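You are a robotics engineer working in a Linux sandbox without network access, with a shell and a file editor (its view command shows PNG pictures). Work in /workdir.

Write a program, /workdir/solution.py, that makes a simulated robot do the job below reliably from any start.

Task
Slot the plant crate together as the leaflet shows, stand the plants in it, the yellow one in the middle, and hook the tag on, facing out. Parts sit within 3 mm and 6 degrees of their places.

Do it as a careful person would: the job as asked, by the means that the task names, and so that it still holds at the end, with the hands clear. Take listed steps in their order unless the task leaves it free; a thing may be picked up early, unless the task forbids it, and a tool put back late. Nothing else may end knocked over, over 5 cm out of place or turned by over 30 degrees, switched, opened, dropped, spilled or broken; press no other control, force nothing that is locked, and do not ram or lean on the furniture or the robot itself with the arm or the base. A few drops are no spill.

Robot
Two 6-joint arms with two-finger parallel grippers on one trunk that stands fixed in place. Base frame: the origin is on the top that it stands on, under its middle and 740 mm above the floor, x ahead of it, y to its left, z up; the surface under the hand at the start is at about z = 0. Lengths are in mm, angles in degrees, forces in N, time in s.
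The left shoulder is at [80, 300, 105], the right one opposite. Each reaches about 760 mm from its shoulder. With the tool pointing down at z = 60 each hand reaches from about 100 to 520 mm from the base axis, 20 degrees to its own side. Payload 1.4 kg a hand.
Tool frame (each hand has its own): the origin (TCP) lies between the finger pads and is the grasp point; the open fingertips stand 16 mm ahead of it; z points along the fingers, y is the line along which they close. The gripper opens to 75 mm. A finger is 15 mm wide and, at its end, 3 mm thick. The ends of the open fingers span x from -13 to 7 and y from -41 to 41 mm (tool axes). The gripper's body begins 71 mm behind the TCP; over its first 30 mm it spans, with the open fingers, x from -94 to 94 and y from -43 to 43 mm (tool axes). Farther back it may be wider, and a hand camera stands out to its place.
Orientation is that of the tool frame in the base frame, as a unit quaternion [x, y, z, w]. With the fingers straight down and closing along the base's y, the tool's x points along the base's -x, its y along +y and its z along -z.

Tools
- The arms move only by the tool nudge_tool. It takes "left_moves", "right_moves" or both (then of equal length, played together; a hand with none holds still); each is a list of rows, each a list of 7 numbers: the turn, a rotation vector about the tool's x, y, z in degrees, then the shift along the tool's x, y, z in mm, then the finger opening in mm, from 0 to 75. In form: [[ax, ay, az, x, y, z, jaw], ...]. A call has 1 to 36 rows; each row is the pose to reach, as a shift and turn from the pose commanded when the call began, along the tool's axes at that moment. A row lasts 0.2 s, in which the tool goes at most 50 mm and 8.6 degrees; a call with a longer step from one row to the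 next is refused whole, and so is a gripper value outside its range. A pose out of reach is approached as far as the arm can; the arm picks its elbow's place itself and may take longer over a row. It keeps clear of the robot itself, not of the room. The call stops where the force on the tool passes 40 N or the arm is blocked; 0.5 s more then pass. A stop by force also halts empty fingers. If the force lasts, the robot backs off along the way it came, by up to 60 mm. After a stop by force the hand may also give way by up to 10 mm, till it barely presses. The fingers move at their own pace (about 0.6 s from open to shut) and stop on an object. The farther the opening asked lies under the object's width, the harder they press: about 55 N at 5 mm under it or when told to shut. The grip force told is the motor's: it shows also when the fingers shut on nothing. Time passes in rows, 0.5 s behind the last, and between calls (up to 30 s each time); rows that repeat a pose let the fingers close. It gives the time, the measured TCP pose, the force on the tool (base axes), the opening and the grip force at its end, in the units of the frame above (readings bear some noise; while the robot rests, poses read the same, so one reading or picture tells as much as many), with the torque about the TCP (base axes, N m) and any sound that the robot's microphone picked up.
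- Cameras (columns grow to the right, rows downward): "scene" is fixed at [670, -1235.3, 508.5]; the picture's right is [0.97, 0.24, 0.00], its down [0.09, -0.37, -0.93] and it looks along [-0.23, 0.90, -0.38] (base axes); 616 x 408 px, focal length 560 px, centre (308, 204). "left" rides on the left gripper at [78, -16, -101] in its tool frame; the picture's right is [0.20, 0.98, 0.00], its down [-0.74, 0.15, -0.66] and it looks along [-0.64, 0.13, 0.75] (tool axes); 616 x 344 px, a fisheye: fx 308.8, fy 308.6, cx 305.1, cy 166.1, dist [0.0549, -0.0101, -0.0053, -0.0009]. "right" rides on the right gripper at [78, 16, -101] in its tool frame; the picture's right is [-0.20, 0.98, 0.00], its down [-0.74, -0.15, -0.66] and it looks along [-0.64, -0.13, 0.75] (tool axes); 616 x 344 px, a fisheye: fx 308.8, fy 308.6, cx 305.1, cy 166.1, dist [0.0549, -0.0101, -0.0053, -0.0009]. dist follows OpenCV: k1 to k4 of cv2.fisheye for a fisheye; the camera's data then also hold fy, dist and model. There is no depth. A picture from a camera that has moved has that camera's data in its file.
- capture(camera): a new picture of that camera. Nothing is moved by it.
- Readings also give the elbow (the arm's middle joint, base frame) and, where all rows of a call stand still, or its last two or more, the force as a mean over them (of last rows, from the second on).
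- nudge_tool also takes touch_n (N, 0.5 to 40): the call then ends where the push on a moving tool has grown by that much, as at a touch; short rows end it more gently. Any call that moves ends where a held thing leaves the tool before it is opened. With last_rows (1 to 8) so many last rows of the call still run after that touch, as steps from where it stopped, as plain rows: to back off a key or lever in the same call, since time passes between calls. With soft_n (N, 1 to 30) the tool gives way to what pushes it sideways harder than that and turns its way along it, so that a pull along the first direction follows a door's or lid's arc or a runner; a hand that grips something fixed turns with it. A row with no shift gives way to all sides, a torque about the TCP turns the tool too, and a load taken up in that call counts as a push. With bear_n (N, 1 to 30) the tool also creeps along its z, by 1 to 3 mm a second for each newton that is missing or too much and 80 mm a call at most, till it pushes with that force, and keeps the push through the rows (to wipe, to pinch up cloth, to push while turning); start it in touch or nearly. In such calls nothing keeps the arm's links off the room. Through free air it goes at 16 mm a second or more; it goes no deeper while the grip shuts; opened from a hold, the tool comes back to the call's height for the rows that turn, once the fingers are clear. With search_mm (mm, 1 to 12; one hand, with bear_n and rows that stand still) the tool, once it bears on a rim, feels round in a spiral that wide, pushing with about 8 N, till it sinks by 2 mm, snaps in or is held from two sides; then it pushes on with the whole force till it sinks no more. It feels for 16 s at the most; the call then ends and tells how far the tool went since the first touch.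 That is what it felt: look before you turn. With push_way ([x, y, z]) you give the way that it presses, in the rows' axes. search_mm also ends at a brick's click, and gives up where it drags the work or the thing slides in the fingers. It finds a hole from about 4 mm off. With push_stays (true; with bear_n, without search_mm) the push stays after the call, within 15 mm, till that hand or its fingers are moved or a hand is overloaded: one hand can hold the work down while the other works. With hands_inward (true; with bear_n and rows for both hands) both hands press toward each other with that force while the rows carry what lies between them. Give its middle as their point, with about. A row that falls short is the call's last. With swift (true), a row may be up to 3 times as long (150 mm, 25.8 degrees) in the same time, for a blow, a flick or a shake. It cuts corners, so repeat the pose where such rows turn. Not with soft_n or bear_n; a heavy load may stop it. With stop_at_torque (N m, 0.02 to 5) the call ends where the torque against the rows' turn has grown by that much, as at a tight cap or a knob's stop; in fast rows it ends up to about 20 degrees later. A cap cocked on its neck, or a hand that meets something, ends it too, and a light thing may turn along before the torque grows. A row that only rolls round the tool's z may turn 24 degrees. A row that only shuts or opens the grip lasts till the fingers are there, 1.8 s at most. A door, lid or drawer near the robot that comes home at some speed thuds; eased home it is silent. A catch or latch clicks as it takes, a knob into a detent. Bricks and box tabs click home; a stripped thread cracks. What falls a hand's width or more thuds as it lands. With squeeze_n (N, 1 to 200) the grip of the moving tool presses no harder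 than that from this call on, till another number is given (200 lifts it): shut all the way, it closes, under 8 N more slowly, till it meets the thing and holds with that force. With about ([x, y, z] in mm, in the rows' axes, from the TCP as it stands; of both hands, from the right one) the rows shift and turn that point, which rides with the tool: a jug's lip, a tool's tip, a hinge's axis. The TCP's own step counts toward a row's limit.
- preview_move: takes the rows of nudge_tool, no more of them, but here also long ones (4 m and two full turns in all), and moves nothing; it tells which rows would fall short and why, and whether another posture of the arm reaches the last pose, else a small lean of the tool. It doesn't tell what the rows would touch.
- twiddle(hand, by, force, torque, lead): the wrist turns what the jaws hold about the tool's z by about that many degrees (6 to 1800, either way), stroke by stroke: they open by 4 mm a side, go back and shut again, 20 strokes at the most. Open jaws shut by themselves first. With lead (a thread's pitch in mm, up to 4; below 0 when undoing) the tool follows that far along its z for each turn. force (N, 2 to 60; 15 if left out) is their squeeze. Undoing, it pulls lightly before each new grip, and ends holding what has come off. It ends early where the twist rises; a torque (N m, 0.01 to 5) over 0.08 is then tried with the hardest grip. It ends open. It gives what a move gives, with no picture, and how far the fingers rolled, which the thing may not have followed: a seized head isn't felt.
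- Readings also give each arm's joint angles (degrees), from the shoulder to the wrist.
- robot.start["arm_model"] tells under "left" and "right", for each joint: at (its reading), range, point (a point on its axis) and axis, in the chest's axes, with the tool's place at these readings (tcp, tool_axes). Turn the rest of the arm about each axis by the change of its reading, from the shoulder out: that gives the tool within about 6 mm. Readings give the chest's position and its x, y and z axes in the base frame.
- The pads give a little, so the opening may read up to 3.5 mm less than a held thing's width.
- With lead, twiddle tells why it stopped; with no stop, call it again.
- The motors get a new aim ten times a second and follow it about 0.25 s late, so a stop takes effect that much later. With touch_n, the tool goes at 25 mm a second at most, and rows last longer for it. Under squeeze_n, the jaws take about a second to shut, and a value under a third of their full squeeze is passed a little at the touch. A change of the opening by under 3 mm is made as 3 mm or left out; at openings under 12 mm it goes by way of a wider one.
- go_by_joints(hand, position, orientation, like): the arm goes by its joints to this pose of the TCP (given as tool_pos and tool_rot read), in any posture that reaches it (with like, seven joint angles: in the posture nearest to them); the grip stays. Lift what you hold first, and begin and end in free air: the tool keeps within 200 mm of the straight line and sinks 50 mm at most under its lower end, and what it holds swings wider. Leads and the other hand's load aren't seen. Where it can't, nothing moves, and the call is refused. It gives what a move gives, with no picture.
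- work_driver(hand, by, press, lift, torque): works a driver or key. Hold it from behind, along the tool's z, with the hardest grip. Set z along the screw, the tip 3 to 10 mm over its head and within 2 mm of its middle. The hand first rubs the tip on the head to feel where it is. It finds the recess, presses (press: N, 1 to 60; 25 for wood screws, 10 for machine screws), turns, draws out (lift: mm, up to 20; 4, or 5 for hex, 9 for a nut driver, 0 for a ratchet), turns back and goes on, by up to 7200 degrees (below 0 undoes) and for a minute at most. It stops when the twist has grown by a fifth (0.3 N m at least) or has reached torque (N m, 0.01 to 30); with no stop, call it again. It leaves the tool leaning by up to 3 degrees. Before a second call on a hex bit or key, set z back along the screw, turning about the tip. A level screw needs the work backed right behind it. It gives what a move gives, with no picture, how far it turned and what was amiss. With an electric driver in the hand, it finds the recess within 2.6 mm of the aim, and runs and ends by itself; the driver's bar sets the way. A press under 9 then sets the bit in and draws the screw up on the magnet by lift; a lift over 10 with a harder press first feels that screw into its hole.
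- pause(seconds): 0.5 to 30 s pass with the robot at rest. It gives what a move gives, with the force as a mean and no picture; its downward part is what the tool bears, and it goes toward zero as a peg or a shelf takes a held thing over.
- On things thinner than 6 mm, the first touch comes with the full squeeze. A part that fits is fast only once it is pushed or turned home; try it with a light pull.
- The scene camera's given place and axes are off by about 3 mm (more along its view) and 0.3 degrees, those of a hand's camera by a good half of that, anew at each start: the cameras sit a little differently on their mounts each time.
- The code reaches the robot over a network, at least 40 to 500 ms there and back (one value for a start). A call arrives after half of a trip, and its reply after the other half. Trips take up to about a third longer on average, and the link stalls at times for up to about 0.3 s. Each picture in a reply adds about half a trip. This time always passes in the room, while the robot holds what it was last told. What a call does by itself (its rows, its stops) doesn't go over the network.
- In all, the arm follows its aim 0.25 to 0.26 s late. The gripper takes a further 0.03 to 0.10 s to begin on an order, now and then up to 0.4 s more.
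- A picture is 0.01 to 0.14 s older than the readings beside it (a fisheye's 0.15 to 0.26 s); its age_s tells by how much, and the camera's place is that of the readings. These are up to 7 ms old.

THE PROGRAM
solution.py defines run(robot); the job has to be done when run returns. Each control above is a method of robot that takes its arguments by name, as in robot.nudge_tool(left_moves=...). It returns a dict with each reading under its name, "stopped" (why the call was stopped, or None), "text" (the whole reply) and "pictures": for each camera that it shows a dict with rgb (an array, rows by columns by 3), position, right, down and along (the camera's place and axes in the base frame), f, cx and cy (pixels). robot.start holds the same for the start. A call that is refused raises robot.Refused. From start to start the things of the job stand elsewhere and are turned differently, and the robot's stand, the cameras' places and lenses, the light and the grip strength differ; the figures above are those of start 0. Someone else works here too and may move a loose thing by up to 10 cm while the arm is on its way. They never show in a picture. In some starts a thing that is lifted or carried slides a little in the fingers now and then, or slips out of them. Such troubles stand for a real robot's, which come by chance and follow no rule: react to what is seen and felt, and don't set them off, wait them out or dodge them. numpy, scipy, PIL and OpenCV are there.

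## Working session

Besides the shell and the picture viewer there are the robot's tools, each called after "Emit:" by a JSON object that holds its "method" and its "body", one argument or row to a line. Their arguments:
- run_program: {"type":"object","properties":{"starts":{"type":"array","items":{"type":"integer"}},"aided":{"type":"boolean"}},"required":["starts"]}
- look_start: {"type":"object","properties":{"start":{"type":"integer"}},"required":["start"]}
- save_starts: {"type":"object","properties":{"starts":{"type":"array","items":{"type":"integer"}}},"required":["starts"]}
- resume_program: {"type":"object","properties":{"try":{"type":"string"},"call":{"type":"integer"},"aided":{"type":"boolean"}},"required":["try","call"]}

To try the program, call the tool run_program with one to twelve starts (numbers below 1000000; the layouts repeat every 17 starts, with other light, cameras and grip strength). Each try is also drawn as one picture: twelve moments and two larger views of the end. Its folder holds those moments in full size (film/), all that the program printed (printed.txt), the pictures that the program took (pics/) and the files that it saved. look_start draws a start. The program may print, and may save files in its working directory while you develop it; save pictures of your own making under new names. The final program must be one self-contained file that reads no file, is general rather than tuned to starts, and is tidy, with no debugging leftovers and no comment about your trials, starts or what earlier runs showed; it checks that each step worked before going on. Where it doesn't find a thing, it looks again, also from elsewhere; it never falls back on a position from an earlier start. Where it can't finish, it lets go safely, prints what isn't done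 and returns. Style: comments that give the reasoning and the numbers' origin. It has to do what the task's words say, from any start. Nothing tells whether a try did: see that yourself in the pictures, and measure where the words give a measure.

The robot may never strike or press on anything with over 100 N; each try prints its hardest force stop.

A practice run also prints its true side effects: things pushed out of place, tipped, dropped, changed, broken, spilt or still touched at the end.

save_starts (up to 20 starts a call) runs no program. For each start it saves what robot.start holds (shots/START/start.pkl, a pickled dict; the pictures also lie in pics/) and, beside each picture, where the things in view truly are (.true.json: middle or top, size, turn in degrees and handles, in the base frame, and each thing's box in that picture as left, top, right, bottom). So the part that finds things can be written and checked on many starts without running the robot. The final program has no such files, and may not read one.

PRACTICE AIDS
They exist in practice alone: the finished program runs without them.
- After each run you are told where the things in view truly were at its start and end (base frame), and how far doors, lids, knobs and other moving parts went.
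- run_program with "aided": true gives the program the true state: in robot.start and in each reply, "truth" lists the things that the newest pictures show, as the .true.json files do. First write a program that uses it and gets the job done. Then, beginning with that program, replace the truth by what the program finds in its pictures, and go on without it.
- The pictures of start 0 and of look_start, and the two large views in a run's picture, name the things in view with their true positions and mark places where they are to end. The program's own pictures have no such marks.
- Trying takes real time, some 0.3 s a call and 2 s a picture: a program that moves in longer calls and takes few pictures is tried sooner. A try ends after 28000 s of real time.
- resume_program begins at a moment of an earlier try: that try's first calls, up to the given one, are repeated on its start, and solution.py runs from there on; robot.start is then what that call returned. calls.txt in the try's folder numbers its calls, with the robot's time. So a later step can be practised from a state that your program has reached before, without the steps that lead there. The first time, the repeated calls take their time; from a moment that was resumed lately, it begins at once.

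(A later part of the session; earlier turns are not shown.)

```bash
cd /workdir; cut -c1-260 runs/005_start0/printed.txt | head -75
```

```text
pots t 4.8 p [ 517.3 -466.6  129.8] lag [-2.7  3.4 -0.2] F [-1.7  1.9 -0.6] w 74.9 0.0 
pots t 6.5 p [ 520.7 -498.6   91.6] lag [0.7 1.4 1.6] F [-7.8  4.5 -2.4] w 74.9 0.1 
pots t 8.0 p [ 543.9 -542.8   79.3] lag [-1.1  2.2  4.3] F [1.  0.  1.2] w 74.9 0.1 
pots t 10.1 p [ 569.7 -589.    91. ] lag [-0.3  1.   1. ] F [-8.   6.7 -2.5] w 74.9 0.0 
pots t 13.1 p [ 560.3 -560.1  101.8] lag [ 0.3 -0.1  1.8] F [-12.4   2.5  -3.9] w 74.9 0.1 
pots t 15.6 p [ 519.6 -472.4  128.2] lag [-0.4 -2.4 -1.8] F [ 1.1  0.2 -0.5] w 74.9 0.2 
see floor n 344 good 1.00 [ 466.2 -293.7   -0. ] [  0.   0. -41.] off [ 0.  -0.3 -0.1  0.8  2.5 -0.4]
see rack n 923 good 0.90 [229.8 -69.8   0.1] [  0.    0.1 -42.3] off [ 0.  -0.2 -0.2  0.6  3.3 -0.8]
see rack n 438 good 0.94 [227.9 -79.4   0.1] [  0.    0.1 -42.2] off [ 0.  -0.5  0.5  0.9  3.3 -0.4]
see rack n 505 good 0.83 [228.  -79.    0.1] [  0.    0.1 -42.7] off [-0.  -0.6  0.5  0.8  3.3 -0.4]
grip t 31.7 p [ 173.  -178.5   62.5] lag [-0.3  0.2  0.6] F [-0.9  1.   0.1] w 23.0 55.4 
see rack n 464 good 0.77 [228.3 -79.5   0.2] [ -0.    0.1 -42.7] off [ 0.  -0.7  0.7  0.8  3.4 -0.3]
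lift t 34.6 p [ 172.7 -180.4  109.2] lag [-0.5 -1.5 -2.4] F [-0.4 -2.6 -4.5] w 23.0 55.2 
 held n 103 good 0.85 change [-0.7 -0.5  0.1] [-0.3 -0.7 -0.4] in hand [21.4 -1.3 36.2] sd [0.24, 0.44, 0.35, 0.53, 0.19, 0.95]
see floor n 26 good 1.00 [ 475.9 -302.3    0.6] [  0.1   0.2 -38.5] off [-0.   1.  -1.  -0.9  3.2 -2.5]
 held n 103 good 0.95 change [0.  0.1 0. ] [ 0.1 -0.   0.1] in hand [21.5 -1.2 36.2] sd [0.22, 0.35, 0.26, 0.43, 0.19, 0.92]
   tenon [-5.3 -1.  41.4] rot [-0.5 -1.3 -0.6]
see floor n 71 good 1.00 [ 473.2 -296.5   -0.6] [ -0.2  -0.2 -40.6] off [ 0.   0.5 -0.6  0.3  2.9 -1.1]
 held n 103 good 0.95 change [-0.   0.1  0.1] [-0.1  0.1 -0.2] in hand [21.6 -1.3 36.1] sd [0.2, 0.33, 0.25, 0.43, 0.19, 0.84]
   tenon [-0.5  1.  13. ] rot [0.4 1.4 0.8]
settled 3 t 45.6 p [ 530.7 -402.4   76. ] lag [-1.6 -0.5 -5. ] F [-0.9  0.  -1.1] w 23.0 55.0 
see floor n 65 good 0.95 [ 469.8 -296.4   -0.6] [  0.   -0.3 -39.3] off [-0.   0.3 -0.4  0.5  2.9 -1.6]
 held n 103 good 0.99 change [-0.   0.1  0.1] [0.1 0.1 0.1] in hand [21.6 -1.3 36. ] sd [0.19, 0.33, 0.26, 0.43, 0.18, 0.81]
   tenon [ 0.4 -1.1  3.6] rot [-0.8  0.3 -0.9]
search (0, 0) t 64.1 p [ 528.9 -404.6   72.2] lag [0. 0. 0.] F [-2.6  1.1  9.6] w 23.0 55.3 the right tool went since the first touch: [-0.2, 0.2, 0.4]
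see floor n 64 good 1.00 [ 475.5 -294.3    0.2] [ -0.2   0.3 -41.9] off [ 0.   0.4 -0.5  0.   3.1 -0.3]
 held n 102 good 1.00 change [-0.1  0.3  0.2] [0.5 0.1 0.2] in hand [21.8 -1.3 35.7] sd [0.18, 0.35, 0.27, 0.48, 0.18, 0.8]
   tenon [9.7 2.9 0.2] rot [ 3.7 -7.7  1.5]
out t 66.4 p [ 525.5 -402.4   64.9] lag [ -5.9   2.4 -29.6] F [-1.8  0.6  0.7] w 23.0 55.7 
see floor n 69 good 0.99 [ 469.7 -295.9   -0.8] [ -0.1  -0.1 -40.8] off [-0.   0.1 -0.2  0.3  3.  -1. ]
 held n 101 good 0.88 change [ 0.   0.3 -0. ] [0.3 0.1 0.3] in hand [22.1 -1.3 35.5] sd [0.2, 0.34, 0.24, 0.5, 0.19, 0.82]
   tenon [-0.9 -0.7 -9.4] rot [-1.5  2.3 -1. ]
settled 3 t 72.3 p [ 523.6 -401.4   72.9] lag [-17.7   4.8 -48.9] F [ 8.3 -1.5  1.7] w 23.0 54.5 
see floor n 63 good 1.00 [ 467.6 -293.2   -0.2] [ -0.1  -0.3 -42.3] off [ 0.   0.1 -0.1  0.4  3.1 -0.6]
 held n 102 good 0.94 change [-0.  -0.1 -0. ] [-0.1 -0.1 -0.1] in hand [22.  -1.3 35.6] sd [0.2, 0.33, 0.25, 0.45, 0.2, 0.83]
   tenon [ 0.4  0.3 -1.2] rot [-0.5  1.4  1.4]
search (2, 0) t 91.6 p [ 520.9 -402.4   60.6] lag [0. 0. 0.] F [-1.7  0.9 11.1] w 23.0 54.9 the right tool went since the first touch: [-0.5, -0.1, -0.2]
see floor n 69 good 1.00 [ 461.5 -298.5   -1. ] [  0.1  -0.1 -37.9] off [-0.   0.1 -0.3  0.4  3.  -0.9]
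 held n 95 good 0.93 change [-0.1  2.2  0.8] [2.6 0.2 0.3] in hand [23.5 -1.4 33.8] sd [0.2, 0.35, 0.25, 0.64, 0.24, 0.84]
   tenon [ 0.   0.1 -9.7] rot [ 1.1 -1.4 -1.6]
out t 93.8 p [ 521.2 -400.8   62.9] lag [ -0.4   1.7 -20.9] F [-9.8 -0.3  0.8] w 23.0 55.3 
see floor n 68 good 1.00 [ 459.8 -296.1   -0.5] [  0.   -0.2 -38.2] off [ 0.   0.  -0.1  0.4  3.1 -0.8]
 held n 90 good 0.87 change [ 0.1  0.1 -0. ] [ 0.4 -0.   0.2] in hand [23.6 -1.4 33.7] sd [0.2, 0.34, 0.23, 0.55, 0.25, 0.84]
   tenon [-1.  -0.1 -9.6] rot [-0.4  2.1 -0.5]
settled 3 t 99.2 p [ 522.6 -396.3   75.2] lag [ -6.    3.4 -37.2] F [3.  0.6 0.5] w 23.0 54.6 
see floor n 61 good 0.95 [ 462.3 -301.4   -3.9] [  0.4  -1.4 -35.4] off [-0.   0.9 -1.8  1.7  2.5 -2.1]
 held n 90 good 0.91 change [-0.  -0.1 -0. ] [-0.   0.1 -0. ] in hand [23.5 -1.4 33.8] sd [0.21, 0.32, 0.23, 0.49, 0.25, 0.88]
   tenon [-6.7  2.7  6.6] rot [-1.1  1.8 -1.1]
search (0, 2) t 105.2 p [ 541.3 -399.    74.2] lag [0. 0. 0.] F [ 1.8 -0.2  9.5] w 23.0 54.9 the right tool went since the first touch: [15.4, -2.1, 0.8]
see floor n 56 good 0.94 [ 464.7 -290.3    0.4] [ -0.5   0.2 -42.4] off [ 0.   0.3 -0.6  1.5  4.2  2. ]
 held n 92 good 1.00 change [-0.1  0.  -0. ] [ 0.2  0.  -0.3] in hand [23.5 -1.5 33.8] sd [0.19, 0.31, 0.22, 0.49, 0.23, 0.82]
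   tenon [19.7 14.5  0.2] rot [ 3.5 -4.8  1.3]
out t 107.6 p [ 530.5 -399.    73.3] lag [ -7.    1.3 -21.9] F [-3.1  0.4  0. ] w 23.0 54.8 
see floor n 63 good 0.95 [ 460.3 -295.1    1. ] [  0.1   0.3 -39.1] off [-0.   0.4 -0.7  1.   3.4  0. ]
 held n 90 good 0.93 change [ 0.1 -0.1 -0. ] [-0.  -0.   0.3] in hand [23.4 -1.4 33.9] sd [0.21, 0.34, 0.23, 0.49, 0.25, 0.9]
   tenon [0.9 5.3 0.3] rot [ 0.3 -0.6 -0.9]
settled 3 t 113.4 p [ 514.6 -399.8   73.2] lag [  0.    4.5 -19. ] F [-1.2  0.6  0.1] w 23.0 54.4 
see floor n 60 good 1.00 [ 459.  -296.9    0.3] [ -0.1  -0.  -39.1] off [-0.   0.  -0.3  1.1  3.3  0.1]
 held n 90 good 0.97 change [0.  0.2 0. ] [ 0. -0.  0.] in hand [23.6 -1.4 33.8] sd [0.21, 0.33, 0.23, 0.48, 0.24, 0.9]
   tenon [-7.3 -1.9  1. ] rot [ 0.   1.4 -0.1]
search (-2, -2) t 131.8 p [ 512.8 -397.7   71.7] lag [0. 0. 0.] F [-0.1  0.4 10.6] w 23.0 54.9 the right tool went since the first touch: [-0.1, -0.1, 0.5]
see floor n 55 good 1.00 [ 461.  -294.8   -0.2] [  0.1  -0.  -38.7] off [-0.   0.5 -1.   1.1  3.1 -0.3]
 held n 90 good 0.99 change [-0.   0.7  0.2] [ 1.1  0.  -0.1] in hand [24.  -1.4 33.2] sd [0.2, 0.32, 0.21, 0.51, 0.24, 0.87]
   tenon [-2.8 -1.5  0.9] rot [ 0.6 -2.9 -0.7]
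open t 133.9 p [ 498.7 -393.5   39. ] lag [-17.    4.4 -33.3] F [-1.   0.4  2.2] w 40.0 0.0 
see floor n 224 good 0.57 [ 456.4 -295.7    0.7] [ -0.1   0.  -37.7] off [-0.  -0.3  0.3  0.5  2.6 -1.1]
see rack n 314 good 0.99 [230.7 -75.8  -0. ] [ -0.    0.  -42.7] off [-0.   0.3 -0.6  1.   3.3 -0.1]
see rack n 328 good 0.67 [230.6 -73.9  -0.3] [ -0.    0.1 -42.8] off [ 0.   0.7 -1.2  0.9  3.3 -0.2]
grip t 148.1 p [ 199.2 -233.4   46.7] lag [-30.2   7.    6.6] F [ 0.2 -0.9 -0.1] w 0.0 37.7 
see rack n 181 good 0.31 [240.7 -79.4  -2.1] [ -1.2  -0.  -47.4] off [ 0.   0.6 -0.4 -1.7  2.1  0.7]
lift t 150.7 p [ 207.9 -228.2   89.6] lag [-24.6   4.9   4.1] F [-1.2  0.5 -1.9] w 0.0 37.8 
 held n 49 good 0.24 change [-0.2  0.4 -0.2] [ 0.1 -0.1 -0.1] in hand [11.5 19.9 16.7] sd [1.46, 0.25, 1.26, 0.85, 1.41, 1.43]
see floor n 287 good 0.99 [ 459.8 -296.9   -0.2] [ -0.1  -0.  -38.3] off [-0.   0.3 -0.7  0.6  2.5 -0.8]
 held n 53 good 0.15 change [-0.4  0.8 -0.3] [-0.1 -0.1 -0.1] in hand [11.9 20.8 16.8] sd [1.63, 0.33, 1.4, 0.42, 1.47, 1.49]
   tenon [-34.6 -23.8  35.2] rot [-5.6  9.3  2.5]
```

View /workdir/runs/005_start0/film.png

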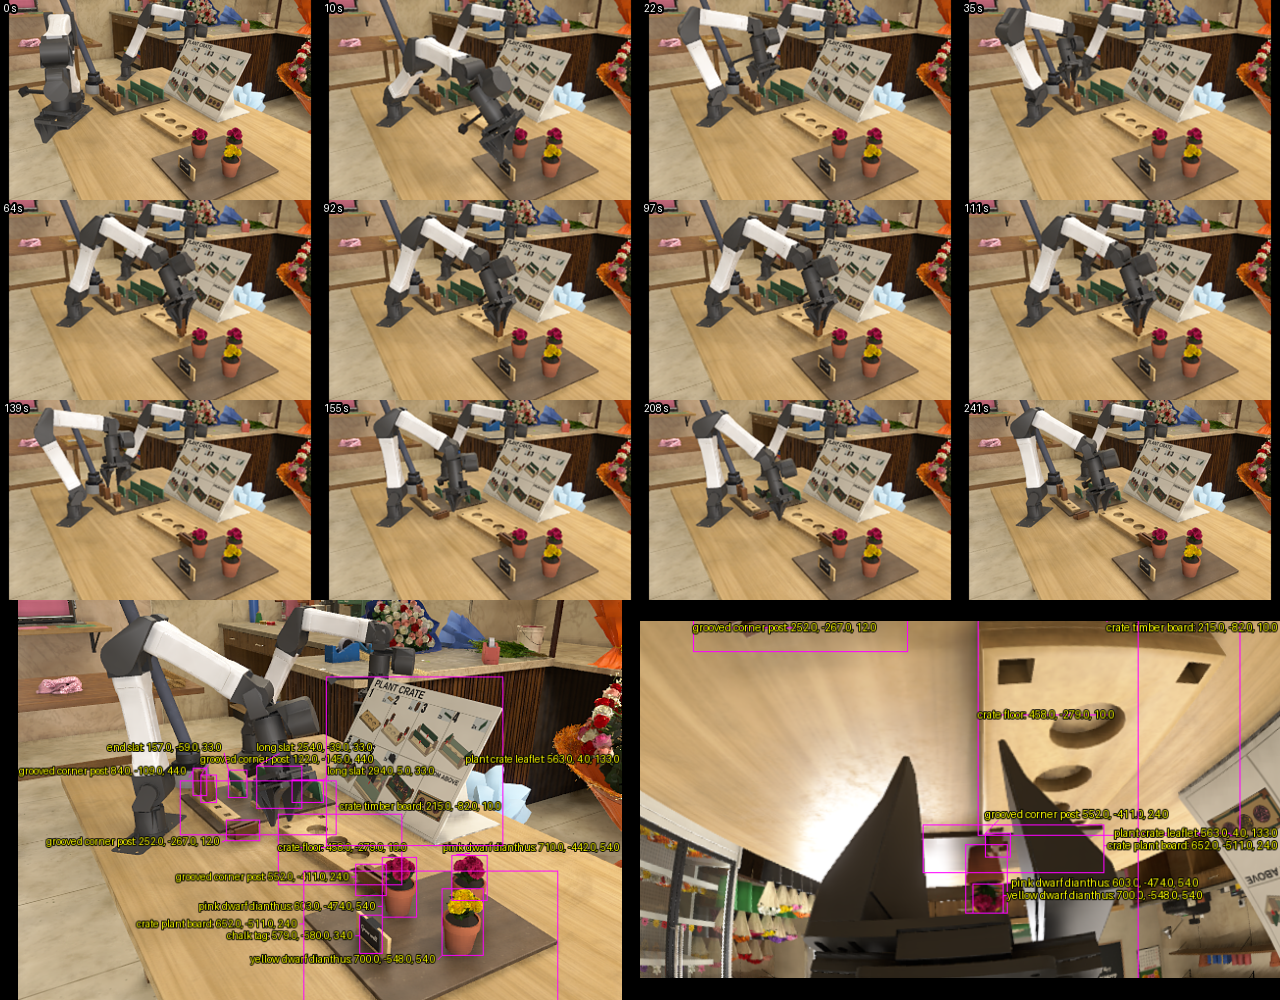

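```bash
cd /workdir; ls; ls dev runs; cat dev/vis.py
```

```text
dev
pics
runs
shots
solution.py
start0
v
dev:
__pycache__
ba.py
cam.py
kin.py
lib0.py
mont.py
mot.py
t1.py
t2.py
vis.py

runs:
002_start1
003_start0
004_start0
005_start0
import cv2
import numpy as np
from scipy.spatial import cKDTree
from scipy.spatial.transform import Rotation as Rot

def pose(R=None,p=(0,0,0)):
    T=np.eye(4)
    if R is not None: T[:3,:3]=R
    T[:3,3]=p; return T
def inv(T): return pose(T[:3,:3].T,-T[:3,:3].T@T[:3,3])
def rot(v): return Rot.from_rotvec(np.radians(np.asarray(v,float))).as_matrix()
def rv(T): return np.degrees(Rot.from_matrix(T[:3,:3]).as_rotvec())
def flat(x,y,yaw=0,z=0): return pose(rot([0,0,yaw]),(x,y,z))
def app(T,P): return P@T[:3,:3].T+T[:3,3]
def twist(v): return pose(rot(v[3:]),v[:3])

class Shape:
    def __init__(s):
        s.pts=np.zeros((0,3)); s.tan=np.zeros((0,3)); s.line=np.zeros(0,int); s.wt=np.zeros(0); s.boxes=[]; s.n=0
    def add(s,P,Tn,wt):
        s.pts=np.vstack([s.pts,P]); s.tan=np.vstack([s.tan,Tn]); s.line=np.r_[s.line,np.full(len(P),s.n)]; s.wt=np.r_[s.wt,np.full(len(P),wt)]; s.n+=1
    def edge(s,a,b,wt=1,n=None):
        a=np.array(a,float); b=np.array(b,float); L=np.linalg.norm(b-a); n=n or max(3,int(round(L/(1.5 if L<30 else 3))))
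        m=min(1.0/L,.2)
        t=m+(1-2*m)*(np.arange(n)+.5)/n
        s.add(a+t[:,None]*(b-a),np.tile((b-a)/L,(n,1)),wt)
    def loop(s,xy,z,wt=1,n=None):
        for a,b in zip(xy,np.roll(xy,-1,0)): s.edge((*a,z),(*b,z),wt,n)
    def prism(s,xy,z0,z1,wt=1,low=1,n=None):
        s.loop(xy,z1,wt,n)
        if low: s.loop(xy,z0,wt*low,n)
        for a in xy: s.edge((*a,z0),(*a,z1),wt)
    def circle(s,x,y,z,r,wt=1):
        a=np.linspace(0,2*np.pi,60,endpoint=False)
        s.add(np.c_[x+r*np.cos(a),y+r*np.sin(a),0*a+z],np.c_[-np.sin(a),np.cos(a),0*a],wt)
    def box(s,x0,x1,y0,y1,z0,z1): s.boxes.append([[x0,y0,z0],[x1,y1,z1]])
    def block(s,x,y,w,d,z0,z1,wt=1,low=1):
        s.prism(rect(x,y,w,d),z0,z1,wt,low); s.box(x-w/2,x+w/2,y-d/2,y+d/2,z0,z1)
def rect(x,y,w,d): return np.array([[x-w/2,y-d/2],[x+w/2,y-d/2],[x+w/2,y+d/2],[x-w/2,y+d/2]])

D=dict(ax=112.,ay=45.,m=14.5,hs=66.,hr=22.,go=-2.5,gw=7.5,gd=6.,tw=13.,to=0.,pw=23.8,fl=252.,fw=118.,rw=40.,rl=210.,hl=140.,he=50.,hw=23.3,hz=19.5,st=6.,sh=49.3,ll=210.,le=76.)
def floor_shape(d=D):
    s=Shape(); s.block(0,0,d['fl'],d['fw'],0,20,.3,.3)
    for a in(-1,1):
        for b in(-1,1): s.loop(rect(a*d['ax'],b*d['ay'],d['m'],d['m']),20,1,8)
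    for a in(-1,0,1): s.circle(a*d['hs'],0,20,d['hr'])
    return s
def post_shape(d=D):
    # origin: middle of the shoulder; grooves open to +x and +y
    s=Shape(); h=d['pw']/2; a=d['go']-d['gw']/2; b=d['go']+d['gw']/2; e=h-d['gd']
    xy=np.array([(-h,-h),(h,-h),(h,a),(e,a),(e,b),(h,b),(h,h),(b,h),(b,e),(a,e),(a,h),(-h,h)])
    s.prism(xy,0,58,n=6)
    for bx in[(-h,h,-h,a),(-h,a,-h,h),(-h,e,-h,e),(b,h,b,h)]: s.box(*bx,0,58)
    t=d['tw']/2; o=d['to']
    r=rect(o,o,2*t,2*t); s.loop(r,-11,1,8)
    for p in r: s.edge((*p,-11),(*p,0))
    s.box(o-t,o+t,o-t,o+t,-11,1)
    return s
def slat_shape(L,d=D):
    s=Shape(); s.block(0,0,L,d['st'],0,d['sh']); return s
def rack_shape(d=D):
    s=Shape(); s.block(0,0,240,300,0,8,.5,0)
    s.block(0,-110,d['rl'],d['rw'],8,20,.5,.5)
    for u,v,L in[(-58,-20,d['he']),(58,-20,d['he']),(0,60,d['hl']),(0,120,d['hl'])]:
        w=(d['hw']-7)/2
        for k in(-1,1): s.block(u,v+k*(3.5+w/2),L,w,8,d['hz'],.3,.3)
    return s
def rack_parts(d=D):
    ps=post_shape(d); out=[(rack_shape(d),np.eye(4))]
    for u,y in zip((-78,-26,26,78),(0,90,90,0)): out.append((ps,flat(u,-110,y,20)))
    for u,v,L in[(-58,-20,d['le']),(58,-20,d['le']),(0,60,d['ll']),(0,120,d['ll'])]: out.append((slat_shape(L,d),flat(u,v,0,8)))
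    return out

X_NOM=pose(np.array([[-0.203,-0.7405,-0.643],[0.979,-0.1535,-0.133],[0,-0.655,0.754]]),(77.7,16.1,-101.1))
u_,_,v_=np.linalg.svd(X_NOM[:3,:3]); X_NOM[:3,:3]=u_@v_
FINGER=np.array([(4,0,16.5),(-4,0,16.5),(4,2,16.5),(3,9,-7.5),(-17,0,-3),(3,25,-46),(-45,1,-35),(4,25,-68),(4,0,-68),(-60,1,-55)],float)
class View:
    def __init__(s,pic,width=None):
        R=np.array([pic['right'],pic['down'],pic['along']],float).T; u,_,v=np.linalg.svd(R)
        s.T=pose(u@v,pic['position']); s.f=np.array([pic['f'],pic.get('fy',pic['f'])]); s.c=np.array([pic['cx'],pic['cy']]); s.k=pic.get('dist')
        s.rgb=np.asarray(pic['rgb']); s.h,s.w=s.rgb.shape[:2]
        s.img=cv2.GaussianBlur(s.rgb.astype(np.float32),(0,0),.6)
        s.free=np.ones((s.h,s.w),np.uint8)
        if width is not None:
            for k in(-1,1):
                F=FINGER.copy(); F[:,1]=k*(F[:,1]+width/2)
                u=s.px(app(inv(X_NOM),F))
                for idx in([0,1,2,3,4],[3,4,5,6,7,8,9,0]):
                    cv2.fillConvexPoly(s.free,cv2.convexHull(u[idx].astype(np.int32)),0)
            s.free[275:,150:470]=0
            s.free=cv2.erode(s.free,np.ones((11,11),np.uint8))
    def px(s,C):
        if s.k is None: return s.c+s.f*C[...,:2]/np.maximum(C[...,2:],1)
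        r=np.hypot(C[...,0],C[...,1])+1e-9; th=np.minimum(np.arctan2(r,C[...,2]),1.5); t2=th*th; k=s.k
        td=th*(1+t2*(k[0]+t2*(k[1]+t2*(k[2]+t2*k[3]))))
        return s.c+s.f*C[...,:2]*(td/r)[...,None]
    def usable(s,u,m=3):
        ok=(u[...,0]>m)&(u[...,0]<s.w-1-m)&(u[...,1]>m)&(u[...,1]<s.h-1-m)
        i=np.clip(np.rint(u).astype(int),0,[s.w-1,s.h-1])
        return ok&(s.free[i[...,1],i[...,0]]>0)

def hidden(P,parts):
    """P: points in the camera frame; parts: (shape, pose in the camera frame)"""
    out=np.zeros(len(P),bool)
    for sh,T in parts:
        if not sh.boxes: continue
        Ti=inv(T); o=Ti[:3,3]; d=P@Ti[:3,:3].T; d[np.abs(d)<1e-9]=1e-9
        B=np.array(sh.boxes,float); lo=(B[:,0]+.05-o)[None]/d[:,None]; hi=(B[:,1]-.05-o)[None]/d[:,None]
        t0=np.minimum(lo,hi).max(2); t1=np.maximum(lo,hi).min(2)
        out|=((t0<t1)&(t0<1)&(t1>0)).any(1)
    return out

def visible(view,parts,others=(),gap=2.5):
    """indices of the usable edge samples of each part"""
    P=np.vstack([app(T,sh.pts) for sh,T in parts]); Tn=np.vstack([sh.tan@T[:3,:3].T for sh,T in parts])
    who=np.concatenate([np.full(len(sh.pts),i) for i,(sh,T) in enumerate(parts)]); loc=np.concatenate([np.arange(len(sh.pts)) for sh,T in parts])
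    line=np.concatenate([sh.line+1000*i for i,(sh,T) in enumerate(parts)])
    u=view.px(P); k=np.flatnonzero(view.usable(u)&(P[:,2]>5))
    k=k[~hidden(P[k],list(parts)+list(others))]
    t=view.px(P[k]+.5*Tn[k])-u[k]; L=np.linalg.norm(t,axis=1); keep=L*np.linalg.norm(P[k],axis=1)/view.f[0]>.15; k=k[keep]; t=t[keep]/L[keep,None]
    if gap and len(k):
        pr=cKDTree(u[k]).query_pairs(6,output_type='ndarray'); a,b=pr.T
        d=u[k[a]]-u[k[b]]; bad=(line[k[a]]!=line[k[b]])&(np.abs((t[a]*t[b]).sum(1))>.9)&(np.abs(d[:,0]*t[a,1]-d[:,1]*t[a,0])<gap)&(np.abs(d[:,0]*t[a,1]-d[:,1]*t[a,0])>.4)
        keep=np.ones(len(k),bool); keep[a[bad]]=False; keep[b[bad]]=False; k=k[keep]
    return who[k],loc[k]

def find_edges(view,u,t,line,reach,sigma):
    n=np.c_[-t[:,1],t[:,0]]; s=np.arange(-reach-1,reach+1.01,.5)
    g=u[:,None,None]+s[None,:,None,None]*n[:,None,None]+np.array([-1,0,1])[None,None,:,None]*t[:,None,None]
    g=g.reshape(len(u),-1,2).astype(np.float32)
    pr=cv2.remap(view.img,g[...,0],g[...,1],cv2.INTER_CUBIC,borderMode=cv2.BORDER_REPLICATE).reshape(len(u),len(s),3,3).mean(2)
    d=(pr[:,2:]-pr[:,:-2]); s=s[1:-1]
    # neighbours along the same edge vote together
    acc=d.copy(); cnt=np.ones(len(u))
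    for j in(1,2):
        same=(line[j:]==line[:-j])&(np.linalg.norm(u[j:]-u[:-j],axis=1)<9)
        acc[j:]+=d[:-j]*same[:,None,None]; acc[:-j]+=d[j:]*same[:,None,None]; cnt[j:]+=same; cnt[:-j]+=same
    d=acc/cnt[:,None,None]; m=d.mean(2,keepdims=True)
    mag=np.sqrt(m[...,0]**2+4*((d-m)**2).mean(2))*8/np.sqrt(pr.mean((1,2))+8)[:,None]
    peak=(mag[:,1:-1]>=mag[:,:-2])&(mag[:,1:-1]>mag[:,2:])
    sc=np.where(peak,np.sqrt(mag[:,1:-1])*np.exp(-.5*(s[1:-1]/sigma)**2),0)
    j=sc.argmax(1)+1; i=np.arange(len(u)); a,b,c=mag[i,j-1],mag[i,j],mag[i,j+1]
    off=s[j]+.25*(a-c)/np.minimum(a-2*b+c,-1e-6)
    strength=np.where(sc.max(1)>0,b,0)
    return n,np.clip(off,-reach-1,reach+1),strength

def gather(parts,who,loc):
    P=np.zeros((len(who),3)); Tn=P.copy(); line=np.zeros(len(who),int); wt=np.zeros(len(who))
    for i,(sh,T) in enumerate(parts):
        m=who==i; P[m]=app(T,sh.pts[loc[m]]); Tn[m]=sh.tan[loc[m]]@T[:3,:3].T; line[m]=sh.line[loc[m]]+1000*i; wt[m]=sh.wt[loc[m]]
    return P,Tn,line,wt

def fit(view,parts,T0,sig,others=(),reaches=(10,6,4,3,2,2),start=None):
    """pose of a rigid group in the camera frame; sig: prior spread (mm, degrees) in the group's own axes"""
    T=(T0 if start is None else start).copy(); sig=np.asarray(sig,float)
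    for reach in reaches:
        pc=[(sh,T@A) for sh,A in parts]; who,loc=visible(view,pc,others)
        if len(who)<12: return T,dict(n=0,good=0,rms=9,cov=np.eye(6)*1e4)
        L,Lt,line,wt=gather(parts,who,loc); P=app(T,L); u=view.px(P); t=view.px(P+.5*Lt@T[:3,:3].T)-u; t/=np.linalg.norm(t,axis=1)[:,None]
        n,off,st=find_edges(view,u,t,line,reach,reach*.6); aim=u+n*off[:,None]
        w0=wt*np.clip((st-1)/5,0,1)
        for it in range(3):
            P=app(T,L); u=view.px(P); r=((aim-u)*n).sum(1)
            G=np.stack([((view.px(P+T[:3,a]*.1)-u)*n).sum(1)*10 for a in range(3)],1)
            J=np.c_[G,np.cross(L,G)*np.pi/180]
            w=w0/(1+(r/(.25*reach))**2)**2
            Dl=inv(T0)@T; e=np.r_[Dl[:3,3],rv(Dl)]
            H=(J*w[:,None]).T@J+np.diag(1/sig**2)
            T=T@twist(np.linalg.solve(H,(J*w[:,None]).T@r-e/sig**2))
    ok=(np.abs(r)<1)&(st>2.5)
    return T,dict(n=wt.sum(),good=(wt*ok).sum()/wt.sum(),rms=np.sqrt((w*r*r).sum()/w.sum()),cov=np.linalg.inv(H),who=who,loc=loc,aim=aim,nrm=n,w=w,u=u,r=r,st=st)

def oriented(view,blur):
    im=np.sqrt(view.img+8)*16; gx=cv2.Sobel(im,cv2.CV_32F,1,0)/8; gy=cv2.Sobel(im,cv2.CV_32F,0,1)/8
    out=[]
    for a in np.arange(8)*np.pi/8:
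        d=gx*np.cos(a)+gy*np.sin(a); e=-gx*np.sin(a)+gy*np.cos(a)
        f=lambda d:np.sqrt(d.mean(2)**2+4*d.var(2))
        m=np.clip((f(d)-2*f(e))/6,0,1).astype(np.float32)*view.free
        m=cv2.GaussianBlur(cv2.dilate(m,np.ones((2*blur+1,)*2,np.uint8)),(0,0),blur*.6)
        out.append(m)
    return np.array(out)

def coarse(view,parts,T0,cands,others=(),blur=2,top=4):
    """cands: candidate poses (n,4,4)"""
    who,loc=visible(view,[(sh,T0@A) for sh,A in parts],others,gap=0)
    if len(who)<12: return [T0]
    L,Lt,line,wt=gather(parts,who,loc); k=np.unique(np.searchsorted(np.cumsum(wt),np.linspace(0,wt.sum()*.999,200))); L=L[k]; Lt=Lt[k]
    maps=oriented(view,blur); P=app(T0,L); t=view.px(P+Lt@T0[:3,:3].T)-view.px(P); b=np.rint((np.arctan2(t[:,1],t[:,0])+np.pi/2)/(np.pi/8)).astype(int)%8
    u=view.px((np.einsum('nij,kj->nki',cands[:,:3,:3],L)+cands[:,None,:3,3]).astype(np.float32))
    i=np.clip(np.rint(u).astype(int),0,[view.w-1,view.h-1]); ok=view.usable(u,0)
    sc=np.where(ok,maps[b[None],i[...,1],i[...,0]],.25).mean(1)
    out=[]
    for _ in range(top):
        j=sc.argmax(); out.append(cands[j]); sc[np.abs(u[:,::10]-u[j,::10]).mean((1,2))<2.5]=-1
    return out

def wobble(T0,span=5,step=.7):
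    a=np.arange(-span,span+.01,step); g=np.stack(np.meshgrid(a,a,np.arange(-4,4.1,2)),-1).reshape(-1,3)
    R=Rot.from_rotvec(np.radians(g)).as_matrix(); C=np.tile(np.eye(4),(len(g),1,1)); C[:,:3,:3]=R
    piv=app(inv(X_NOM),np.array([-45,0,-170.])); C[:,:3,3]=piv-R@piv
    return C@T0

def track(view,parts,T0,others=()):
    best=None
    for S in coarse(view,parts,T0,wobble(T0),others):
        T,q=fit(view,parts,T0,[30,30,30,8,8,8],others,start=S)
        if best is None or q['good']>best[1]['good']: best=T,q
    return best

def draw(view,res,K=2,crop=None):
    im=cv2.resize(view.rgb[:,:,::-1],None,fx=K,fy=K,interpolation=cv2.INTER_CUBIC)
    for q in res:
        if 'u' not in q: continue
        for u,r,st in zip(q['u'],q['r'],q['st']):
            cv2.circle(im,tuple(np.rint(((u+.5)*K-.5)*8).astype(int)),8,(0,255,0) if abs(r)<1 and st>2.5 else (0,0,255),-1,cv2.LINE_AA,3)
    if crop: im=im[crop[1]*K:crop[3]*K,crop[0]*K:crop[2]*K]
    return im
```

```bash
cd /workdir; cat dev/mot.py; cat solution.py
```

```text
from vis import *
import pickle
np.set_printoptions(precision=1,suppress=True,linewidth=200)
LOG=[]
def save(): pickle.dump(LOG,open('log.pkl','wb'))
def aim(p,az,tilt): return pose(rot([0,0,az])@rot([0,-tilt,0])@np.diag([-1.,1,-1]),p)
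def shifted(T,d):
    T=T.copy(); T[:3,3]+=d; return T
def up(T,h): return shifted(T,(0,0,h))
class Arm:
    def __init__(s,start):
        m=start['arm_model']['right']; k=[0,1,3,4,5,6]; ch=np.array(start['chest position'])
        s.at=np.array(m['at'])[k]; s.rng=np.array(m['range'])[k]; s.pt=np.array(m['point'])[k]+ch
        s.ax=np.array(m['axis'])[k]; s.ax/=np.linalg.norm(s.ax,axis=1)[:,None]
        s.K=np.array([np.cross(np.eye(3),a) for a in s.ax]); s.K2=s.K@s.K
        s.T0=pose(Rot.from_matrix(np.array(m['tool_axes']).T).as_matrix(),np.array(m['tcp'])+ch)
    def chain(s,q):
        a=np.radians(q-s.at)[:,None,None]; M=np.tile(np.eye(4),(6,1,1)); R=np.eye(3)+np.sin(a)*s.K+(1-np.cos(a))*s.K2
        M[:,:3,:3]=R; M[:,:3,3]=s.pt-np.einsum('nij,nj->ni',R,s.pt)
        for i in range(1,6): M[i]=M[i-1]@M[i]
        return M[5]@s.T0, np.einsum('nij,nj->ni',M[:,:3,:3],s.pt)+M[:,:3,3], np.einsum('nij,nj->ni',M[:,:3,:3],s.ax)
    def fk(s,q): return s.chain(q)[0]
    def ik(s,T,q=None,margin=None):
        if q is None:
            w=T[:3,3]-165*T[:3,2]-45*T[:3,0]-s.pt[0]; az=np.degrees(np.arctan2(w[1],w[0])); hd=np.degrees(np.arctan2(-T[0,1],T[1,1]))
            q=np.array([az,10,95,55,90,(az-hd+180)%360-180])
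        for _ in range(25):
            F,pt,ax=s.chain(q); e=np.r_[T[:3,3]-F[:3,3],200*cv2.Rodrigues(T[:3,:3]@F[:3,:3].T)[0][:,0]]
            if e@e<1e-3: break
            J=np.vstack([np.cross(ax,F[:3,3]-pt).T,200*ax.T]); d=np.degrees(np.linalg.solve(J.T@J+10*np.eye(6),J.T@e))
            q=q+d*min(1,25/np.abs(d).max())
        else: return None
        return q if margin is None or s.room(q)>=margin else None
    def room(s,q): return np.minimum(q-s.rng[:,0],s.rng[:,1]-q).min()

class Hand:
    def __init__(s,robot):
        s.r=robot; s.arm=Arm(robot.start); s.off=np.zeros(6); s.take(robot.start); s.cmd=s.read.copy(); s.jaw=75; s.X=X_NOM; s.obs=[]
    def take(s,r):
        s.read=pose(Rot.from_quat(r['right_tool_rot']).as_matrix(),r['right_tool_pos'])
        q=np.array(r['right_joint angles'])[[0,1,3,4,5,6]]; s.q=s.arm.ik(s.read,q)
        if s.q is None: s.q=q
        s.F=np.array(r['right_contact_force']); s.w=r['right_width']; s.gf=r['right_gripper_force']; s.last=r
    @property
    def T(s): return s.arm.fk(s.q+s.off)
    def to_read(s,T):
        q=s.arm.ik(T,s.q+s.off); return s.arm.fk(q-s.off)
    def notes(s): return ' | '.join(x for x in s.last['text'].split('\n') if not x.startswith(('left_','right_','chest','time','right joints')))
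    def show(s,tag=''):
        print(tag,'t',s.last['time'],'p',s.T[:3,3],'lag',s.read[:3,3]-s.cmd[:3,3],'F',s.F,'w',s.w,s.gf,s.notes())
    def rows(s,Ts,jaw=None,**kw):
        if jaw is not None: s.jaw=jaw
        Ci=inv(s.cmd); rows=[np.r_[rv(Ci@T),(Ci@T)[:3,3],s.jaw].tolist() for T in Ts]
        r=s.r.nudge_tool(right_moves=rows,**kw); s.cmd=Ts[-1].copy(); s.take(r)
        LOG.append(dict(kind='move',cmd=s.cmd.copy(),read=s.read.copy(),q=s.q,F=s.F,w=s.w,text=r['text']))
        if r['stopped'] or 'out of reach' in r['text'] or 'bear_n' in kw: s.cmd=s.read.copy()
        return r
    def line(s,B,step=30,hold=0,**kw):
        D=inv(s.cmd)@B; w=rv(D); d=D[:3,3]; n=int(max(1,np.ceil(np.linalg.norm(d)/step),np.ceil(np.linalg.norm(w)/7)))
        return s.rows([s.cmd@pose(rot(w*i/n),d*i/n) for i in list(range(1,n+1))+[n]*hold],**kw)
    def move(s,T,**kw): return s.line(s.to_read(T),**kw)
    def travel(s,T,**kw):
        q0=s.arm.ik(s.cmd,s.q); q1=s.arm.ik(T)-s.off; n=1
        while True:
            Ts=[s.arm.fk(q0+(q1-q0)*i/n) for i in range(n+1)]; Ds=[inv(a)@b for a,b in zip(Ts,Ts[1:])]
            if max(max(np.linalg.norm(D[:3,3])/40,np.linalg.norm(rv(D))/8) for D in Ds)<=1: break
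            n+=1
        for i in range(1,n+1,36): s.rows(Ts[i:i+36],**kw)
    def by(s,d,w=(0,0,0),**kw):
        return s.line(pose(rot(w)@s.cmd[:3,:3],s.cmd[:3,3]+d),**kw)
    def settle(s,T,tol=.5,n=4,axes=(1,1,1)):
        for i in range(n):
            d=(T[:3,3]-s.T[:3,3])*axes; w=rv(T@inv(s.T))
            if np.linalg.norm(d)<tol and np.linalg.norm(w)<.6: break
            s.by(d,w*(np.linalg.norm(w)>.3))
        return i
    def look(s,tag=''):
        p=s.r.capture(camera='right')['pictures']['right']; v=View(p,s.w)
        q=s.arm.ik(v.T@inv(X_NOM),s.q)
        if q is not None: s.q=q
        LOG.append(dict(kind='pic',pic=p,w=s.w,q=s.q,tag=tag,off=s.off.copy(),T=s.T))
        return v
    def learn(s,Tco):
        """Tco: pose of a level thing standing on the table, in the camera frame"""
        s.obs.append((s.q.copy(),Tco)); obs=s.obs[-10:]
        def res(off):
            r=[off/2]
            for q,T in obs:
                W=s.arm.fk(q+off)@s.X@T; k=1/(1+(np.linalg.norm(q-s.q)/30)**2)**.5*(2 if q is obs[-1][0] else 1)
                c=app(W,app(inv(T),app(inv(s.X),np.zeros(3)))*[1,1,0])
                r.append(k*np.r_[np.degrees(W[:2,2])/.4,c[2]/1.])
            return np.concatenate(r)
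        for _ in range(2):
            r=res(s.off); J=np.stack([(res(s.off+e*.01)-r)*100 for e in np.eye(6)],1); s.off=s.off-np.linalg.lstsq(J,r,rcond=None)[0]
def level(T):
    return flat(T[0,3],T[1,3],np.degrees(np.arctan2(T[1,0],T[0,0])))
def truth(r,name): return [t for t in r['truth'] if name in t['name']]
def tpose(t): return flat(*t['centre'][:2],t['yaw'])
import sys; sys.path.insert(0,'/workdir/dev')
from mot import *
def run(robot):
    try: main(robot)
    finally: save()
def main(robot):
    H=Hand(robot); W={'floor':tpose(truth(robot.start,'floor')[0]),'rack':tpose(truth(robot.start,'timber')[0])}
    parts={'floor':[(floor_shape(),np.eye(4))],'rack':rack_parts()}; post=post_shape()
    def see(g,others=(),tag=''):
        v=H.look(tag); T,q=track(v,parts[g],inv(H.T@H.X)@W[g],others); H.learn(T); W[g]=H.T@H.X@T
        print('see',g,'n %d good %.2f'%(q['n'],q['good']),W[g][:3,3],rv(W[g]),'off',H.off); return v
    H.travel(aim([330,-330,150],0,20))
    # pots and tag
    for p,az,t in [([520,-470,130],-30,35),([520,-500,90],-46,30),([545,-545,75],-46,35),([570,-590,90],-10,40),([560,-560,100],-80,45),([520,-470,130],-30,35)]:
        T=aim(p,az,t)
        if H.arm.ik(T,margin=2) is None: print('no reach',p); continue
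        H.travel(T); H.show('pots'); H.look('pots')
    H.travel(aim([380,-230,120],-39,10)); see('floor')
    H.travel(aim([200,-180,125],49,10)); see('rack')
    # post 3 (B) heading u -> corner (+x,-y) heading x
    for idx,hd,corner,cy,tilt,offs in [(3,0,(112,-45),90,30,[(0,0),(2,0),(0,2),(-2,-2)]),(4,0,(-112,-45),0,25,[(0,0),(-2,0),(2,2)])]:
        A=parts['rack'][idx][1]; G=aim(A[:3,3]+[0,0,42],hd,tilt)
        H.travel(W['rack']@up(G,55),jaw=44); see('rack',tag='pre')
        H.move(W['rack']@G,step=15); v=see('rack',tag='at'); H.settle(W['rack']@G,tol=1)
        H.line(H.cmd,jaw=0,hold=1); H.show('grip'); v=see('rack',tag='grip')
        inh=inv(H.T)@W['rack']@A
        H.by([0,0,50],step=10); H.show('lift')
        parts['rack'][idx]=(Shape(),A)
        def held(v):
            nonlocal inh
            T,q=fit(v,[(post,np.eye(4))],inv(H.X)@inh,[2,2,2,1.5,1.5,1.5],reaches=(6,4,3,2,2)); D=inv(inh)@H.X@T; inh=H.X@T
            print(' held n %d good %.2f'%(q['n'],q['good']),'change',D[:3,3],rv(D),'in hand',inh[:3,3],'sd',np.sqrt(np.diag(q['cov'])).round(2).tolist())
        held(H.look('held'))
        B=flat(*corner,cy,20)
        def rel():
            v=see('floor',[(post,inv(H.X)@inh)],'over'); held(v); R=inv(W['floor']@flat(*corner,0,20))@H.T@inh@flat(0,0,-cy)
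            print('   tenon',app(R,np.array([0,0,-11.])),'rot',rv(R))
        H.travel(W['floor']@up(B,55)@inv(inh)); rel()
        for o in offs:
            H.move(W['floor']@shifted(B,(*o,20))@inv(inh),step=15); rel()
            n=H.settle(W['floor']@shifted(B,(*o,14))@inv(inh)); H.show('settled %d'%n); rel()
            dn=H.cmd[:3,:3].T@[0,0,-1]
            H.line(H.cmd,hold=2,bear_n=8,search_mm=4,push_way=dn.tolist()); H.show('search %s'%(o,)); rel()
            if o is not offs[-1]:
                H.by([0,0,22],step=6); H.show('out')
        H.line(H.cmd,jaw=40,hold=1); H.show('open'); H.by([0,0,55],step=15); parts['floor'].append((post,B)); see('floor',tag='done')
```

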